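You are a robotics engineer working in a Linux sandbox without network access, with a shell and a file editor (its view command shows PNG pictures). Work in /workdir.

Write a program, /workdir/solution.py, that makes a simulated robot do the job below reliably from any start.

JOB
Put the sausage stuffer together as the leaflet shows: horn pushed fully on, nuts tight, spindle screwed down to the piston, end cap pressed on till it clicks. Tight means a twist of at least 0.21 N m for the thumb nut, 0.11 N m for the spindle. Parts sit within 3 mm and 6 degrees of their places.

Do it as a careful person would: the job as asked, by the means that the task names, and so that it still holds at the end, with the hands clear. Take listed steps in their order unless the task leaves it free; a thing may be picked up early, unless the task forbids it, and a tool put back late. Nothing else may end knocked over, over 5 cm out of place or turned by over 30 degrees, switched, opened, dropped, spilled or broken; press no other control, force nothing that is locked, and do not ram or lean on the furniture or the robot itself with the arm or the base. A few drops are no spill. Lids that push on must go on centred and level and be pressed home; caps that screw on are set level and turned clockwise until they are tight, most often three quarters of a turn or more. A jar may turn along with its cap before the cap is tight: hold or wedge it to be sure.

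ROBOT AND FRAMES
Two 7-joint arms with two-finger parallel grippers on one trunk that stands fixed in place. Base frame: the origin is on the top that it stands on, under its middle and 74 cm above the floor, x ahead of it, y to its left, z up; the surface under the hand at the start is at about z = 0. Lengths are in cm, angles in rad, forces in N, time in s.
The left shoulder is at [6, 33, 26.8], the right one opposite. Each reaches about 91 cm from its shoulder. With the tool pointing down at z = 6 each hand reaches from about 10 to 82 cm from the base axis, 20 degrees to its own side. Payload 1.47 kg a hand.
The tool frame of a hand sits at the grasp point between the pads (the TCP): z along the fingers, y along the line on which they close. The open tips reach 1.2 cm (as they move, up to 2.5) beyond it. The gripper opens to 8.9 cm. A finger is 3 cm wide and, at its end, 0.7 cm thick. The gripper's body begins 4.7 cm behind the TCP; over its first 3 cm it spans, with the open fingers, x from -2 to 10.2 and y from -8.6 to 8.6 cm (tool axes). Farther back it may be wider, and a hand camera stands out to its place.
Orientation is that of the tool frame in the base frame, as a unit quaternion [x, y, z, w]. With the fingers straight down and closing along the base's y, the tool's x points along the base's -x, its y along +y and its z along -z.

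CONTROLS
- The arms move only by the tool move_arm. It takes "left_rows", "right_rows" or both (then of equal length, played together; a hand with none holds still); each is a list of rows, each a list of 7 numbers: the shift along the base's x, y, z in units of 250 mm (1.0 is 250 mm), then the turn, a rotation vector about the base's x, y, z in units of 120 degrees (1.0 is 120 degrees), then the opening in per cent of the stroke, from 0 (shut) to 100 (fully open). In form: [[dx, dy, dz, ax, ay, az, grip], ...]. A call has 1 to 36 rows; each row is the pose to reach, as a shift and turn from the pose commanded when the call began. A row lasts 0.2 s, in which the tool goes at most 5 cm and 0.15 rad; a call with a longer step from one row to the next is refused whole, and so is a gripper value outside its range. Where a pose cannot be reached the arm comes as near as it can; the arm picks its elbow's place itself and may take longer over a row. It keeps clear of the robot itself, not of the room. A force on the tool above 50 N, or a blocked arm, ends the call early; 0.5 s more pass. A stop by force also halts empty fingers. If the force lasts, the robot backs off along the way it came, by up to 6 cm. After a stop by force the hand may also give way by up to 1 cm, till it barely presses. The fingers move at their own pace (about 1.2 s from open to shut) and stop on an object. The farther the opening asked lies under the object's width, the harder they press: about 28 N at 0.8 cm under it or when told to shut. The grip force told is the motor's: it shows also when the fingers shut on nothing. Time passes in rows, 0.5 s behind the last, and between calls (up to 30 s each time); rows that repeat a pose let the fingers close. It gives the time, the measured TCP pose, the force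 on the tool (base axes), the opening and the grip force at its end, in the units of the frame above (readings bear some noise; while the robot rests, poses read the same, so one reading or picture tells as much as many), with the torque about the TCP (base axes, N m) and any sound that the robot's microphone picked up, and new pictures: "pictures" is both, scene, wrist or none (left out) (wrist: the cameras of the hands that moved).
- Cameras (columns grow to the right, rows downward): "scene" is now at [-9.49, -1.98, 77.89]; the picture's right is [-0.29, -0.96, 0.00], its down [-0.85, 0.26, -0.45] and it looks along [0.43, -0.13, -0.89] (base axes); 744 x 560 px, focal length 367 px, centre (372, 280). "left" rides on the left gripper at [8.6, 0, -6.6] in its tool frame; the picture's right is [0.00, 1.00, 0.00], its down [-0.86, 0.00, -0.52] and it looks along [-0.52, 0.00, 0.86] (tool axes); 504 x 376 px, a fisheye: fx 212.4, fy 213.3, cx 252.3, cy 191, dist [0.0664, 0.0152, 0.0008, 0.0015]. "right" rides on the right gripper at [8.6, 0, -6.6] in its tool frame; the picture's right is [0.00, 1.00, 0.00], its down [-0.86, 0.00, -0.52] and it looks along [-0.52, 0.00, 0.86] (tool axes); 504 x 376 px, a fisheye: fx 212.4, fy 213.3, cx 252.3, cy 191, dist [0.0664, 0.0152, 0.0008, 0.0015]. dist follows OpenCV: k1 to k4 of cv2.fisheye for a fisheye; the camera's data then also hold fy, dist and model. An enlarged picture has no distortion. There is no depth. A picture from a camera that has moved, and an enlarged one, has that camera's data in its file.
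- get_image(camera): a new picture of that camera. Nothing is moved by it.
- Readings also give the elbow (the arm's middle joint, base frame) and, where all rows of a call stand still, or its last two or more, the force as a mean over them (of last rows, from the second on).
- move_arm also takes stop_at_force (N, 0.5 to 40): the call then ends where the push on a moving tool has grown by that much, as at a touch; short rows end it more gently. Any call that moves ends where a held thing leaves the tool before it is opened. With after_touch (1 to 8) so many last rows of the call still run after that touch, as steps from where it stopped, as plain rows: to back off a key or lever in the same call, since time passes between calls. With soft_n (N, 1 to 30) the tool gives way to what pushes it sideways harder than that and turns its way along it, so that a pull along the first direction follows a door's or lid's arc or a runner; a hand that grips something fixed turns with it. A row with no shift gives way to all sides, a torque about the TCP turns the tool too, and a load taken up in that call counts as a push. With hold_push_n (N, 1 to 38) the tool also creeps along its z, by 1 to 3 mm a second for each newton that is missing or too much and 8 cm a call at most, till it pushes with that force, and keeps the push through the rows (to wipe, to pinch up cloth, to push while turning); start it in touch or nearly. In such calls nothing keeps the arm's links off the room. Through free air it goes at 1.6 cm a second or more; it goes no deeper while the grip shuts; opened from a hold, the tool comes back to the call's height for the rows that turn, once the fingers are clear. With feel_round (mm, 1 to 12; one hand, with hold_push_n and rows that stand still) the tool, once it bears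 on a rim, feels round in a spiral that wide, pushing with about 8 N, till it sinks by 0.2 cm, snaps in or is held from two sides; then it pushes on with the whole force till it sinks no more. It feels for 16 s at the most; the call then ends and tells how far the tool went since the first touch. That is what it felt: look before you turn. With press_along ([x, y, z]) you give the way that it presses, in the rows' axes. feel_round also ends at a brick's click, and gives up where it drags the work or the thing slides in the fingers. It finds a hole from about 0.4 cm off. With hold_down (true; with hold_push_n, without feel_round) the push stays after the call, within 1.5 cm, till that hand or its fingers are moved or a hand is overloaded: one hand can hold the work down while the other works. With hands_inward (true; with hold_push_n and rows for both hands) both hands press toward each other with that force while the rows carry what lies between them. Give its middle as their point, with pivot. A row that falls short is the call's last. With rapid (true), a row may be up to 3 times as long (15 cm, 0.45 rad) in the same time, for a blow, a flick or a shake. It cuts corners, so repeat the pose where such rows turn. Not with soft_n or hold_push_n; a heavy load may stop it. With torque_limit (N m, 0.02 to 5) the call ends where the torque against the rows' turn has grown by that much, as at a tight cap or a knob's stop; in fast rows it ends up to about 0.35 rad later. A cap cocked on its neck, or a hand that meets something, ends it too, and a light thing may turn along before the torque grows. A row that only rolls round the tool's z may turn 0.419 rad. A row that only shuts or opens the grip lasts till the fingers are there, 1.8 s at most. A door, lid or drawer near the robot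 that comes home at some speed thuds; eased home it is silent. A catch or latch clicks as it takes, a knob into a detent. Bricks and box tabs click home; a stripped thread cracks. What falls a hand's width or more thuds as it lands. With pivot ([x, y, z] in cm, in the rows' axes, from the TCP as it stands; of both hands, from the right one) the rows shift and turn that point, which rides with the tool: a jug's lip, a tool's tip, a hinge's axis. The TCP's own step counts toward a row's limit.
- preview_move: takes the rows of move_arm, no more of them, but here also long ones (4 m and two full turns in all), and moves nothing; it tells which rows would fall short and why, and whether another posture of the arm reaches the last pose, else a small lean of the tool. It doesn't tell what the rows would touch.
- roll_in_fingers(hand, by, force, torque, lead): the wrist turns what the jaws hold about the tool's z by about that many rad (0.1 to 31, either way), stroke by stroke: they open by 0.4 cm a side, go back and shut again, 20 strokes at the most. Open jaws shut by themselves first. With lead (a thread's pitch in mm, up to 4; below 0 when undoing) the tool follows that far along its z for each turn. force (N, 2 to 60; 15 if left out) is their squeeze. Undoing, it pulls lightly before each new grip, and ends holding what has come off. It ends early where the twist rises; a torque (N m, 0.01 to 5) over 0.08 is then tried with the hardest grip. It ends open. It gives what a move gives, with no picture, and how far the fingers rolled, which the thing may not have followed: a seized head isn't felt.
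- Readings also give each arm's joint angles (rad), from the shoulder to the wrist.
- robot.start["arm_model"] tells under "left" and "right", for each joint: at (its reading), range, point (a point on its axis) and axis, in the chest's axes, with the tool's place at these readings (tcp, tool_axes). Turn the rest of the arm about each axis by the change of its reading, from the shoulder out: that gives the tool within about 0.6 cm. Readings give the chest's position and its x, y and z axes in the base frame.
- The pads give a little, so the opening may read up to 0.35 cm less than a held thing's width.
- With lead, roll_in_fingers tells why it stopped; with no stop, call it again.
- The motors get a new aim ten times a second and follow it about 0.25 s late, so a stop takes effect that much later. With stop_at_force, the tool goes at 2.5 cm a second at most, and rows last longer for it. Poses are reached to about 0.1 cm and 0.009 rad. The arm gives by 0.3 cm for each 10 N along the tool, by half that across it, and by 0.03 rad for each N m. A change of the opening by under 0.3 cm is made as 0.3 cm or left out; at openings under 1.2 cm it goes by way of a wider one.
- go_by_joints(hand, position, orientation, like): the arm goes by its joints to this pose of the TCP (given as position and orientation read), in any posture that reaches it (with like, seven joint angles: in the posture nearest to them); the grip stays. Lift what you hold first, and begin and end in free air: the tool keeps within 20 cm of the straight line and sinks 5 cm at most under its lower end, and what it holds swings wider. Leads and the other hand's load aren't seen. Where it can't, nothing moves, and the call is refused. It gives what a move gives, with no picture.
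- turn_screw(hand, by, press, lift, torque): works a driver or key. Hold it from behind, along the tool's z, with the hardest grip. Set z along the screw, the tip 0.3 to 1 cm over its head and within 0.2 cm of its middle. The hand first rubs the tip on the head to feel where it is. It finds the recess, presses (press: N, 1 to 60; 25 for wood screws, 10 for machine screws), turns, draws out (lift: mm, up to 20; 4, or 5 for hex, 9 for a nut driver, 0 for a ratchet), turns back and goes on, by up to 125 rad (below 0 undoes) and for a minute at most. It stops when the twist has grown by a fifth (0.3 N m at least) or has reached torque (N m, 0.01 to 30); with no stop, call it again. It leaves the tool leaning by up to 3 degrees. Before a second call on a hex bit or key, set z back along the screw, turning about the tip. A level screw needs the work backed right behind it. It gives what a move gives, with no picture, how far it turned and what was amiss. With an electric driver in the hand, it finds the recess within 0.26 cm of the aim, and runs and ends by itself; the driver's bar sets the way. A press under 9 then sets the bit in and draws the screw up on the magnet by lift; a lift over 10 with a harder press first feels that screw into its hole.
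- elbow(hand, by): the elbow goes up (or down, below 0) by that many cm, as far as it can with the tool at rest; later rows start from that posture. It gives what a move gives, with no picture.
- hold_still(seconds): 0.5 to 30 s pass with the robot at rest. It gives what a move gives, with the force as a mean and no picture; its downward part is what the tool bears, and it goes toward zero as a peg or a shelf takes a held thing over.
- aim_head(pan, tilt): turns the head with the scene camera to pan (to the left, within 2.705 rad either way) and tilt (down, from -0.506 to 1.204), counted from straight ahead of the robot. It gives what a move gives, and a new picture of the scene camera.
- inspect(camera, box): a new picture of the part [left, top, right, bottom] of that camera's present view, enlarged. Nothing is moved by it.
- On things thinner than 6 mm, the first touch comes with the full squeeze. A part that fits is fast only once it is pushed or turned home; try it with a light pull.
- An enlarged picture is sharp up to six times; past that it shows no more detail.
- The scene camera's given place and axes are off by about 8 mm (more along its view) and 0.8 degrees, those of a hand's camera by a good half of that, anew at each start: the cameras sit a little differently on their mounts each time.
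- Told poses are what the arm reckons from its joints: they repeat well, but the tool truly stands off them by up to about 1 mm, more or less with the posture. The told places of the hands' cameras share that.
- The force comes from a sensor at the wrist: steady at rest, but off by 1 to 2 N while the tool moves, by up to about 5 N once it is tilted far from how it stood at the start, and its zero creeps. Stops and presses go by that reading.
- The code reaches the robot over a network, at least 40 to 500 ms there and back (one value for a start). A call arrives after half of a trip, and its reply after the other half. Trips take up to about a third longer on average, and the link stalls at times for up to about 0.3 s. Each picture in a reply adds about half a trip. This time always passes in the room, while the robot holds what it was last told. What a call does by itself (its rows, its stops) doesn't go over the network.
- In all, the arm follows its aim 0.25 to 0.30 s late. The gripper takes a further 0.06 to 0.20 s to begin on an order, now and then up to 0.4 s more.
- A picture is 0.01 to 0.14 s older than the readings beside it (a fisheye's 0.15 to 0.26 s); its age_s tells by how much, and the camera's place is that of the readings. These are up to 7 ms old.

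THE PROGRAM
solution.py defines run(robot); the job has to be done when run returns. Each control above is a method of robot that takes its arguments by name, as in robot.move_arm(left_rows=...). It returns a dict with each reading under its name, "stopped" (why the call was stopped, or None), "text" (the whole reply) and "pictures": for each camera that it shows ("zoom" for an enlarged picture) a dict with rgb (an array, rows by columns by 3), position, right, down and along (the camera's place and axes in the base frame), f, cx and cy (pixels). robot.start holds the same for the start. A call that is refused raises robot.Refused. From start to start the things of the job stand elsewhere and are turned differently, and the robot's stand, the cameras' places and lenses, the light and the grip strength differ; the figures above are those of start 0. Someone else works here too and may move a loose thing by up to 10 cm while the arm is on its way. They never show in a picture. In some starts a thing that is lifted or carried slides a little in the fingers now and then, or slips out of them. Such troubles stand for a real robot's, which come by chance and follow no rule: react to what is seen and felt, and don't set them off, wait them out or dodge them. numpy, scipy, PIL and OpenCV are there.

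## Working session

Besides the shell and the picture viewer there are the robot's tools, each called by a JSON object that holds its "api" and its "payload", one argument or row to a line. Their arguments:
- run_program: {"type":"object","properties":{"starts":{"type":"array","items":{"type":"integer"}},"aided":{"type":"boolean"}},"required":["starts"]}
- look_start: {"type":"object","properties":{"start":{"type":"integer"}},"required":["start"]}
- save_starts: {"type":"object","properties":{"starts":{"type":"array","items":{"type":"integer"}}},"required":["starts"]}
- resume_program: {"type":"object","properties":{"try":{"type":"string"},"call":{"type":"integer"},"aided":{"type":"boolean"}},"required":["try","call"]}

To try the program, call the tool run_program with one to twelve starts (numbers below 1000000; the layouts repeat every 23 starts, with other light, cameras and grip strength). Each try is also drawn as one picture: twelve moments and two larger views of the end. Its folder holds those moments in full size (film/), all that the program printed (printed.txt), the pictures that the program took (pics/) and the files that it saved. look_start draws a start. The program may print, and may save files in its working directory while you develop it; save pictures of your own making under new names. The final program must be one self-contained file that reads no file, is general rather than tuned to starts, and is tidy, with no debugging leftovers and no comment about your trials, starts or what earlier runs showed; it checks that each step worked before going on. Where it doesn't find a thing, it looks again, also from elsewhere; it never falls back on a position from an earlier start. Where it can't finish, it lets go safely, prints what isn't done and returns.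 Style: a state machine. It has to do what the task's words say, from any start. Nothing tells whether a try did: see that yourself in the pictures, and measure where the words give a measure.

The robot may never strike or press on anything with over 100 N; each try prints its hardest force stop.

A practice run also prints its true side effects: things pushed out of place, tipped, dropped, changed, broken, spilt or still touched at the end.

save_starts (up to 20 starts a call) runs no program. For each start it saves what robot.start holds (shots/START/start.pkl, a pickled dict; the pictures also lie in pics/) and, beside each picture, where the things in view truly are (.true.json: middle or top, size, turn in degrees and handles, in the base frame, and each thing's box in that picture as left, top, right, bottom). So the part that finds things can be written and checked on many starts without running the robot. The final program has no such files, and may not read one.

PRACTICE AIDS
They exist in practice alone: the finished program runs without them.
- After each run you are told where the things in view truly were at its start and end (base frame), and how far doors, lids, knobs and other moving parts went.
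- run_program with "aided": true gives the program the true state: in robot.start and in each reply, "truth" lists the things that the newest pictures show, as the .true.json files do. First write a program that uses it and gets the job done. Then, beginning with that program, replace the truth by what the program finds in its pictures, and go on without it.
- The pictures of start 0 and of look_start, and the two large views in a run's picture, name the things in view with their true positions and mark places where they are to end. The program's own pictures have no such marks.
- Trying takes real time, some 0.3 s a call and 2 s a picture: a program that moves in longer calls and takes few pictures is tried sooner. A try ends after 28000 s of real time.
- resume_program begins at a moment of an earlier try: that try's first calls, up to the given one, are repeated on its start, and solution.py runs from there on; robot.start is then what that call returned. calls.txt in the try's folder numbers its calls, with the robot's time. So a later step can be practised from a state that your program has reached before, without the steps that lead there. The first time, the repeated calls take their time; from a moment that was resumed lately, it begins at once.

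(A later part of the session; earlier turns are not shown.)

```bash
cd /workdir && cat dev/build.py dev/wrap.py dev/ed.py dev/ld.py && ls dev runs shots | head -120
```

```text
"""python dev/build.py final | dev [aid] [resume=022_start4:123] [stop=cap:align] [x=dev/x1.py]"""
import sys,glob,ast,re
src=''.join(open(f).read() for f in sorted(glob.glob('/workdir/src/*.py')))
a=sys.argv[1:]; o=dict(x.split('=') for x in a if '=' in x)
if a[0]!='final':
    states=re.findall(r'    def (\w+)\(self\)',src.split('# ---- states')[1]); states=[s for s in states if re.search(rf'self\.{s}\b(?!\()',src)]
    r=o.get('resume','').split(':')
    src+=open('/workdir/dev/devlib.py').read()+f"\nAIDED={'aid' in a}; RESUME={(r[0],int(r[1])) if r[0] else None}; STOP={tuple(o['stop'].split(':')) if 'stop' in o else None}; STATES={states}\n"+open('/workdir/dev/wrap.py').read()
    if 'x' in o: src+=open('/workdir/'+o['x']).read()
ast.parse(src); open('/workdir/solution.py','w').write(src); print(len(src.split('\n')),'lines')


# ---- dev wrapper: logging, checkpoints, aided search
class Counted:
    def __init__(s,robot,start,n): s.r=robot; s.start=start; s.n=n; s.Refused=robot.Refused; s.t=0; s.truth={}; s.last=None
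    def __getattr__(s,name):
        def f(**k):
            s.n+=1; r=getattr(s.r,name)(**k); s.t=r.get('time',s.t); s.last=r
            if 'truth' in r: s.seen=r['truth']
            if name in('move_arm','roll_in_fingers','go_by_joints'):
                h=k.get('hand') or ('left' if 'left_rows' in k else 'right')
                snd=[l for l in r['text'].split('\n') if l.startswith('heard')]
                if r['stopped'] or snd or len(k)>1 and name!='go_by_joints' or sys._getframe(3).f_code.co_name=='drive':
                    log(f"   #{s.n} {name} {h}",' '.join(f'{a}={np.round(np.array(b,float),2)}' for a,b in k.items() if 'rows' not in a and a!='hand'),'->',(r['stopped'] or '').split(';')[0].replace('stopped in','').replace('the force on the tool changed by as much as was asked','force'),np.round(r[h+'_position'],2),'F',r[h+'_ft_force'],'M',r[h+'_moment'],'open',r[h+'_opening'],r[h+'_grip_force'],*snd)
            return r
        return f
LOG=open('log.txt','w')
def log(*a): print(*a,file=LOG,flush=True)
def enc(v):
    if isinstance(v,Pose): return ('@Pose',v.p,v.R)
    if isinstance(v,Arm): return ('@Arm',v.name)
    if isinstance(v,Step): return ('@Step',v.name)
    if isinstance(v,dict): return {k:enc(x) for k,x in v.items()}
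    if isinstance(v,list): return [enc(x) for x in v]
    return v
def dec(v,cell):
    if isinstance(v,tuple) and v and isinstance(v[0],str):
        if v[0]=='@Pose': return Pose(v[1],v[2])
        if v[0]=='@Arm': return cell.arms[v[1]]
        if v[0]=='@Step': return next(s for s in STEPS if s.name==v[1])
    if isinstance(v,dict): return {k:dec(x,cell) for k,x in v.items()}
    if isinstance(v,list): return [dec(x,cell) for x in v]
    return v
def fields(o,*skip): return enc({k:v for k,v in o.__dict__.items() if k not in skip and not callable(v)})
def picdata(p): return dict(rgb=p.rgb.astype(np.uint8),told=(p.told.p,p.told.R),camera=(p.camera.p,p.camera.R),f=p.f,centre=p.centre)
_look=Arm.look
def look(s,p): LAST['pic']=_look(s,p); return LAST['pic']
Arm.look=look; LAST={}
def keep(j,shape,Q,skip,who):
    p=LAST.pop('pic',None); n=j.cell.robot.n; name=j.step.name if j.todo else 'end'
    if p is None: return
    im=p.rgb[:,:,::-1].astype(np.uint8).copy()
    for u in p.project(Q@visible_outline(p,shape,Q,j.screens(*skip))[0]): cv2.circle(im,tuple(int(v) for v in np.round(u*16)),16,(0,255,0),-1,cv2.LINE_AA,4)
    cv2.imwrite(f"v{n:04d}_{name.replace(' ','')}_{who}.jpg",im,[1,92])
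    pickle.dump(dict(picdata(p),step=name,who=who,pose=(Q.p,Q.R),tool=(j.arm.tool.p,j.arm.tool.R),opening=j.arm.opening,poses=enc(j.scene.poses)),open(f'p{n:04d}.pkl','wb'))
class AidScene(Scene):
    def find(s,skip):
        s.clear_view(); pic=s.overview(); r=s.cell.robot; T=truth_poses(r.r.aim_head(pan=0.,tilt=1.2)['truth']); r.n+=1
        pickle.dump(dict(picdata(pic),truth=enc(T),q={h:a.q for h,a in s.cell.arms.items()},table=enc(s.cell.table)),open(f'm{r.n:04d}.pkl','wb'))
        if not s.poses:
            sys.path.insert(0,'/workdir/dev'); from truth import layout
            L=[truth_poses(layout(n)) for n in range(23)]; s.poses=dict(min(L,key=lambda P:np.linalg.norm(P['base'].p-T['base'].p)+np.linalg.norm(P['leaflet'].p-T.get('leaflet',P['leaflet']).p)))
            off=vec(.6,-.5,0); s.poses={k:P.shifted(off) for k,P in s.poses.items()}
        else:
            for k in s.lost:
                if k in T and k!=skip:
                    c=[T[j] for j in T if j[-3:]==k[-3:] and T[j].p[2]<3]
                    if k in s.rides_on.values(): s.move(k,T[k])
                    elif c: s.poses[k]=min(c,key=lambda P:np.linalg.norm(P.p-s.poses[k].p))
        s.lost=set()
class DevJob(Job):
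    def see(s,shape,poses,*a,**k):
        Q,sup=super().see(shape,poses,*a,**k); d=poses[0].inverse()@Q; keep(s,shape,Q,a[0],sys._getframe(1).f_code.co_name)
        log(f"   #{s.cell.robot.n} {sys._getframe(1).f_code.co_name} sup {sup:.2f} d",d.p.round(2),np.degrees(turn_of(d.R)).round(1),'at',Q.p.round(2),round(np.degrees(Q.yaw),1)); return Q,sup
    def checkpoint(s,name):
        r=s.cell.robot; log(f"#{r.n} t={r.t:.0f} real={time.time()-T0:.0f} {s.step.name if s.todo else ''} {name} {s.arm.name if s.arm else ''}")
        pickle.dump(dict(state=name,job=fields(s,'cell','scene'),scene=fields(s.scene,'cell'),table=enc(s.cell.table),head=s.cell.head,calls=s.cell.calls,
            arms={h:fields(a,'cell','chain','lens') for h,a in s.cell.arms.items()}),open(f'ck{r.n:04d}.pkl','wb'))
def traced(name):
    def f(s):
        s.checkpoint(name)
        if STOP and (s.step.name if s.todo else '',name)==STOP: return None
        try: return getattr(Job,name)(s)
        except Trouble as e: log('   TROUBLE',e); raise
    f.__name__=name; setattr(DevJob,name,f)
for _n in STATES: traced(_n)
def run(robot):
    global JOB,T0
    T0=time.time(); state=None
    if RESUME:
        d,n=RESUME; d=glob.glob(f'/workdir/runs/{d}*')[0]; start=pickle.load(open(d+'/start.pkl','rb')); ck=pickle.load(open(f'{d}/ck{n:04d}.pkl','rb'))
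    else: start,n=dict(robot.start),0
    pickle.dump(start,open('start.pkl','wb'))
    j=JOB=DevJob(Counted(robot,start,n))
    if AIDED: j.scene=AidScene(j.cell)
    if RESUME:
        c=j.cell; j.__dict__.update(dec(ck['job'],c)); j.scene.__dict__.update(dec(ck['scene'],c)); c.head,c.calls=ck['head'],ck['calls']
        if ck['table']: c.set_table(dec(ck['table'],c))
        for h,a in c.arms.items(): a.__dict__.update(dec(ck['arms'][h],c))
        state=getattr(j,ck['state'])
    if 'experiment' in globals(): return experiment(j)
    try: j.run(state)
    except Exception as e:
        import traceback; log(traceback.format_exc()); print('CRASH',repr(e)[:100])
    print('calls',j.cell.robot.n,'t',j.cell.robot.t,'real',round(time.time()-T0))
def sub(f,a,b):
    f='/workdir/'+f; s=open(f).read(); assert s.count(a)==1,(f,a,s.count(a)); open(f,'w').write(s.replace(a,b,1))
def between(f,a,b,new):
    f='/workdir/'+f; s=open(f).read(); i=s.index(a); j=s.index(b,i) if b else len(s); open(f,'w').write(s[:i]+new+s[j:])
A,B,C,D,E,F,G=['src/'+x for x in 'a_geometry.py b_pictures.py c_parts.py d_kinematics.py e_arm.py f_scene.py g_job.py'.split()]
import pickle,sys,time,glob
for f in sorted(glob.glob('/workdir/src/*.py'))+['/workdir/dev/devlib.py']: exec(compile(open(f).read(),f,'exec'))
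def dec(v):
    if isinstance(v,tuple) and v and isinstance(v[0],str) and v[0]=='@Pose': return Pose(v[1],v[2])
    if isinstance(v,dict): return {k:dec(x) for k,x in v.items()}
    if isinstance(v,list): return [dec(x) for x in v]
    return v
def load(f):
    s=dec(pickle.load(open(f,'rb'))); R=s['camera'][1]
    s['pic']=Picture(dict(rgb=s['rgb'],position=s['camera'][0],right=R[:,0],down=R[:,1],along=R[:,2],f=s['f'],cx=s['centre'][0]+.5,cy=s['centre'][1]+.5))
    for k in('pose','tool'):
        if k in s: s[k]=Pose(*s[k])
    return s
def dots(p,sh,pose,scr=(),sc=1,col=(0,255,0),im=None):
    if im is None: im=cv2.resize(p.rgb[:,:,::-1].astype(np.uint8),None,fx=sc,fy=sc,interpolation=cv2.INTER_CUBIC).copy()
    for u in p.project(pose@visible_outline(p,sh,pose,scr)[0]): cv2.circle(im,tuple(int(v) for v in np.round(((u+.5)*sc-.5)*16)),14,col,-1,cv2.LINE_AA,4)
    return im
def sheet(ims,cols,name='s'):
    H=max(i.shape[0] for i in ims); W=max(i.shape[1] for i in ims); O=np.zeros((-(-len(ims)//cols)*H,cols*W,3),np.uint8)
    for k,i in enumerate(ims): O[k//cols*H:k//cols*H+i.shape[0],k%cols*W:k%cols*W+i.shape[1]]=i
    cv2.imwrite(f'/workdir/pics/{name}.png',O)
dev:
__pycache__
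build.py
devlib.py
ed.py
kin_test.py
ld.py
measure.py
mock.py
mockall.sh
mount4.pkl
pk.py
sheet.py
show_axes.py
show_balls.py
t1.py
t2.py
t3.py
t4.py
t5.py
t6.py
t7.py
t8.py
t9.py
truth.py
wrap.py
x1.py
x2.py

runs:
003_start1
004_start0
005_start0
006_start0
007_start0
008_start4
009_start4
010_start4
011_start4
012_start4
013_start4
014_start4
015_start4
016_start4
017_start4
018_start4
019_start4
020_start4
021_start23
021_start24
021_start25
021_start26
021_start28
021_start31
021_start34
021_start41
022_start4
023_start0
023_start1
023_start4
024_start0
024_start1
024_start4
025_start1
026_start4
027_start4
028_start4
029_start4
030_start100
030_start101
030_start102
030_start103
030_start104
030_start105
030_start106
030_start107
030_start108
030_start109
030_start110
030_start111

shots:
0
1
10
11
12
13
14
15
16
17
18
19
2
20
21
22
3
4
5
6
7
8
9
```

```bash
cd /workdir && cat dev/devlib.py dev/truth.py dev/mock.py dev/mockall.sh; cat tab.txt | head -40; ls runs/030_start100 | head -50
```

```text
# ---- development only
import pickle,time,sys,glob,os
np.set_printoptions(suppress=True,linewidth=170,precision=3)
NM={'stuffer base':'base','stuffer barrel':'barrel','parts rest':'rest','drip dish':'dish','end cap':'cap','spacer ring':'ring','stuffing horn':'horn','thumb nut':'first nut'}
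def truth_pose(t):
    P=Pose.flat(*t['centre'][:2],t['foot_top_z'][0],np.radians(t['yaw']))
    return P@Pose({'stuffer barrel':(0,1.7,0),'crank':(-3.1,0,0),'stuffing horn':(0,0,1.27)}.get(t['name'],(0,0,0)))
def truth_poses(truth):
    P={}
    for t in truth:
        k=NM.get(t['name'],t['name'])
        if k=='first nut' and k in P: k='second nut'
        if k in SHAPES and k not in P: P[k]=truth_pose(t)
    return P
import json,numpy as np
def layout(s):
    T={}
    for c in ['scene','right','left']:
        for t in json.load(open(f'/workdir/shots/{s%23}/pics/000_{c}.true.json'))['things']:
            T[(t['name'],tuple(t['centre']))]=t
    return list(T.values())
"""Kinematic mock: checks planning on all layouts.  python dev/mock.py [starts]"""
import sys
for f in ('src/a_geometry','src/b_pictures','src/c_parts','src/d_kinematics','src/e_arm','src/f_scene','src/g_job','dev/devlib'): exec(compile(open(f'/workdir/{f}.py').read(),f,'exec'))
sys.path.insert(0,'/workdir/dev'); from truth import layout
class Mock:
    class Refused(Exception): pass
    def __init__(s,n):
        s.start=pickle.load(open(f'/workdir/shots/{n%23}/start.pkl','rb')); s.r=dict(s.start); s.legs=0; s.t=0
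        s.ch={h:Chain(s.start['arm_model'][h],np.array(s.start['chest position']),1 if h=='right' else -1) for h in HANDS}
        s.width=None
        for h in HANDS: s.setq(h,np.array(s.r[f'{h}_joint angles']))
    def setq(s,h,q):
        P=s.ch[h].pose(q); s.r[f'{h}_joint angles']=q; s.r[f'{h}_position']=P.p; s.r[f'{h}_orientation']=Rotation.from_matrix(P.R).as_quat()
    def out(s,**k): return {**s.r,'stopped':None,'text':'',**k}
    def go_by_joints(s,hand,position,like,orientation): s.setq(hand,np.array(like)); s.legs+=1; return s.out()
    def hold_still(s,seconds): return s.out()
    def aim_head(s,**k): return s.out()
    def roll_in_fingers(s,hand,**k): return s.out(stopped='torque')
    def move_arm(s,left_rows=None,right_rows=None,**o):
        h='left' if left_rows else 'right'; rows=np.array(left_rows or right_rows); ch=s.ch[h]; q=s.r[f'{h}_joint angles'].copy(); P=ch.pose(q)
        d=np.diff(np.r_[np.zeros((1,7)),rows],axis=0); assert len(rows)<=36 and np.linalg.norm(d[:,:3],axis=1).max()<=.2001 and np.linalg.norm(d[:,3:6],axis=1).max()<=.15/2.094
        for r in rows:
            p=P.p+25*r[:3]; R=turn(r[3:6]*2*PI/3)@P.R
            for _ in range(6):
                pts,ax,at,has=[a[0] for a in ch.forward(q[None])]
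                q+=np.linalg.pinv(np.c_[np.cross(ax,at-pts),ax].T)@np.r_[p-at,turn_of(R@has.T)]
            if ch.slack(q)<0: print('   LIMIT',h,q.round(2))
        s.setq(h,q); g=rows[-1,6]/100*STROKE; s.r[f'{h}_opening']=max(g,s.width()) if g<s.width() else g; s.r[f'{h}_grip_force']=28*(g<s.width())
        return s.out()
class MScene(Scene):
    def find(s,skip):
        if s.cell.table is None: s.cell.set_table(find_table(Picture(s.cell.robot.start['pictures']['scene'])))
        s.clear_view(); s.poses=dict(s.truth); s.lost=set()
class MJob(Job):
    def see(s,shape,poses,*a,**k): return poses[0],1.
    def see_on_seat(s,*a): return 0.
    def calibrate(s):
        global adjust
        adjust=lambda *a:(np.zeros(12),1.); Arm.look=lambda s,p:Picture(s.lens)
        return super().calibrate()
    def brace(s):
        try: return super().brace()
        except Trouble as e:
            if 'bear' in str(e): return s.align
            raise
    def insert(s):
        s.arm.move(s.aim(s.step.travel)); s.engaged=True; return s.screw if s.step.pitch else s.release
    def take(s):
        c=s.rate_taking(s.arm,[s.grasp])[0][0]; t=s.scene.poses[s.step.name]@s.grasp; lean=PI-t.tilt
        s.log.append(f"{s.step.name[:6]}:{s.arm.name[0]}"+(f"/{lean:.2f}" if lean>.05 else '')+(f"(c{c-6*lean:.0f})" if c-6*lean>3 else ''))
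        if len(s.log)>24: print('LOOP',' '.join(s.log)); return None
        return super().take()
    def carry(s):
        c=s.rate_putting(s.arm,[s.held.inverse()])[0][0]
        if c>4: s.log.append(f'[put c{c:.0f}]')
        return super().carry()
if __name__=='__main__':
  for a in sys.argv[1:] or range(23):
    n=int(a); t0=time.time(); r=Mock(n); j=MJob(r); j.scene=MScene(j.cell); j.log=[]; r.width=lambda:j.step.width
    j.scene.truth=truth_poses(layout(n))
    if n>=23:
        rng=np.random.default_rng(n)
        for k in rng.permutation([k for k in SHAPES if k not in('base','leaflet','horn','spindle')])[:4]:
            for _ in range(50):
                P=j.scene.truth[k].shifted(heading(rng.uniform(0,7))*rng.uniform(4,10)); j.scene.poses=j.scene.truth; pts=P@SHAPES[k].outline(50*UP)[0]
                T=find_table(Picture(r.start['pictures']['scene'])) if not hasattr(r,'T') else r.T; r.T=T
                if Solids(j.scene.solids(k,*(('horn','spindle') if k=='rest' else ()))+MAST+[drum(6.3,0,30,6,33),drum(6.3,0,30,6,-33)]).distance(pts).min()>2 and (np.abs(T.inverse()@pts)[:,:2]<vec(*TABLE_HALF)-4).all() and pts[:,0].min()>3: j.scene.move(k,P); break
        j.scene.poses={}
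    print("==",n); j.run(); print("  ",n,' '.join(j.log),'legs',r.legs,'cpu',round(time.time()-t0),flush=True)
#!/bin/bash
# usage: mockall.sh from to
export OMP_NUM_THREADS=1; cd /workdir
timeout 3000 python dev/mock.py $(seq $1 2 $2) > /tmp/m1.txt 2>&1 &
timeout 3000 python dev/mock.py $(seq $(($1+1)) 2 $2) > /tmp/m2.txt 2>&1; wait
cat /tmp/m1.txt /tmp/m2.txt | grep -v "is put together" | sed 's/first :/n1:/; s/second:/n2:/' | cut -c1-200
--- start 0
  crank           [24.1, 21.5, 2.2] [8.9, 2.3, 4.4] 1.0 0 [0.0, 4.4] {}
  crossbar        [30.4, -43.6, 0.6] [15.0, 3.2, 1.2] 25.0 0 [0.0, 1.2] {}
  drip dish       [13.7, -7.2, 1.1] [5.2, 5.2, 2.2] 109.0 0 [0.0, 2.2] {}
  end cap         [39.7, 21.6, 0.9] [2.2, 2.2, 1.7] 91.0 0 [0.0, 1.7] {}
  leaflet         [60.6, -7.9, 13.3] [42.0, 19.3, 26.5] -90.0 0 [0.0, 26.5] {}
  parts rest      [30.8, 10.9, 1.6] [12.0, 10.0, 3.2] -96.0 0 [0.0, 3.2] {}
  piston          [11.6, -46.2, 2.1] [5.3, 5.3, 4.2] -88.0 0 [0.0, 4.2] {}
  spacer ring     [41.1, 11.5, 0.4] [2.6, 2.6, 0.8] -155.0 0 [0.0, 0.8] {}
  spindle         [30.5, 7.4, 6.6] [2.8, 2.8, 11.6] -96.0 0 [0.8, 12.4] {}
  stuffer barrel  [36.6, -21.2, 5.0] [6.0, 9.4, 10.0] 72.0 0 [0.0, 10.0] {}
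  stuffer base    [31.3, -6.5, 7.9] [16.0, 19.0, 15.8] -90.0 0 [0.0, 15.8] {}
  stuffing horn   [31.2, 13.9, 2.7] [2.5, 2.5, 8.2] -96.0 90 [1.4, 3.9] {}
  thumb nut       [25.6, -28.1, 0.7] [3.0, 3.0, 1.4] -2.0 0 [0.0, 1.4] {}
  thumb nut       [46.5, -11.8, 0.7] [3.0, 3.0, 1.4] 144.0 0 [0.0, 1.4] {}
--- start 1
  crank           [32.3, 17.2, 2.2] [8.9, 2.3, 4.4] -36.0 0 [0.0, 4.4] {}
  crossbar        [43.3, -40.6, 0.6] [15.0, 3.2, 1.2] -96.0 0 [0.0, 1.2] {}
  drip dish       [30.7, -53.0, 1.1] [5.2, 5.2, 2.2] -72.0 0 [0.0, 2.2] {}
  end cap         [46.7, 16.1, 0.9] [2.2, 2.2, 1.7] 89.0 0 [0.0, 1.7] {}
  leaflet         [61.2, -19.6, 13.3] [42.0, 19.3, 26.5] -92.0 0 [0.0, 26.5] {}
  parts rest      [39.0, 1.0, 1.6] [12.0, 10.0, 3.2] -60.0 0 [0.0, 3.2] {}
  piston          [18.4, -38.1, 2.1] [5.3, 5.3, 4.2] -67.0 0 [0.0, 4.2] {}
  spacer ring     [8.0, -4.4, 0.4] [2.6, 2.6, 0.8] 166.0 0 [0.0, 0.8] {}
  spindle         [40.8, -2.0, 6.6] [2.8, 2.8, 11.6] -60.0 0 [0.8, 12.4] {}
  stuffer barrel  [32.2, -37.3, 5.0] [6.0, 9.4, 10.0] 84.0 0 [0.0, 10.0] {}
  stuffer base    [28.9, -17.4, 7.9] [16.0, 19.0, 15.8] -93.0 0 [0.0, 15.8] {}
  stuffing horn   [37.6, 3.6, 2.7] [2.5, 2.5, 8.2] -60.0 90 [1.4, 3.9] {}
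  thumb nut       [13.1, -23.2, 0.7] [3.0, 3.0, 1.4] -130.0 0 [0.0, 1.4] {}
  thumb nut       [38.3, -52.8, 0.7] [3.0, 3.0, 1.4] 148.0 0 [0.0, 1.4] {}
--- start 2
  crank           [20.6, 47.0, 2.2] [8.9, 2.3, 4.4] -58.0 0 [0.0, 4.4] {}
  crossbar        [44.9, -16.6, 0.6] [15.0, 3.2, 1.2] 80.0 0 [0.0, 1.2] {}
  drip dish       [21.0, 13.6, 1.1] [5.2, 5.2, 2.2] 40.0 0 [0.0, 2.2] {}
  end cap         [13.5, 27.8, 0.9] [2.2, 2.2, 1.7] -163.0 0 [0.0, 1.7] {}
  leaflet         [60.5, 13.3, 13.3] [42.0, 19.3, 26.5] -88.0 0 [0.0, 26.5] {}
  parts rest      [27.4, 30.5, 1.6] [12.0, 10.0, 3.2] -90.0 0 [0.0, 3.2] {}
  piston          [10.7, -22.6, 2.1] [5.3, 5.3, 4.2] -131.0 0 [0.0, 4.2] {}
  spacer ring     [45.5, 40.6, 0.4] [2.6, 2.6, 0.8] 10.0 0 [0.0, 0.8] {}
  spindle         [27.4, 27.0, 6.6] [2.8, 2.8, 11.6] -90.0 0 [0.8, 12.4] {}
calls.txt
ck0000.pkl
ck0011.pkl
ck0027.pkl
ck0044.pkl
ck0051.pkl
ck0056.pkl
ck0058.pkl
ck0070.pkl
ck0076.pkl
ck0081.pkl
ck0084.pkl
ck0092.pkl
ck0097.pkl
ck0099.pkl
ck0101.pkl
ck0105.pkl
ck0106.pkl
ck0108.pkl
ck0112.pkl
ck0113.pkl
ck0115.pkl
ck0123.pkl
ck0128.pkl
ck0130.pkl
ck0134.pkl
ck0138.pkl
ck0149.pkl
film
film.png
log.txt
m0011.pkl
m0070.pkl
p0017.pkl
p0034.pkl
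p0051.pkl
p0053.pkl
p0076.pkl
p0078.pkl
p0087.pkl
p0088.pkl
p0089.pkl
p0096.pkl
p0097.pkl
p0104.pkl
p0105.pkl
p0111.pkl
p0112.pkl
p0118.pkl
p0119.pkl
```

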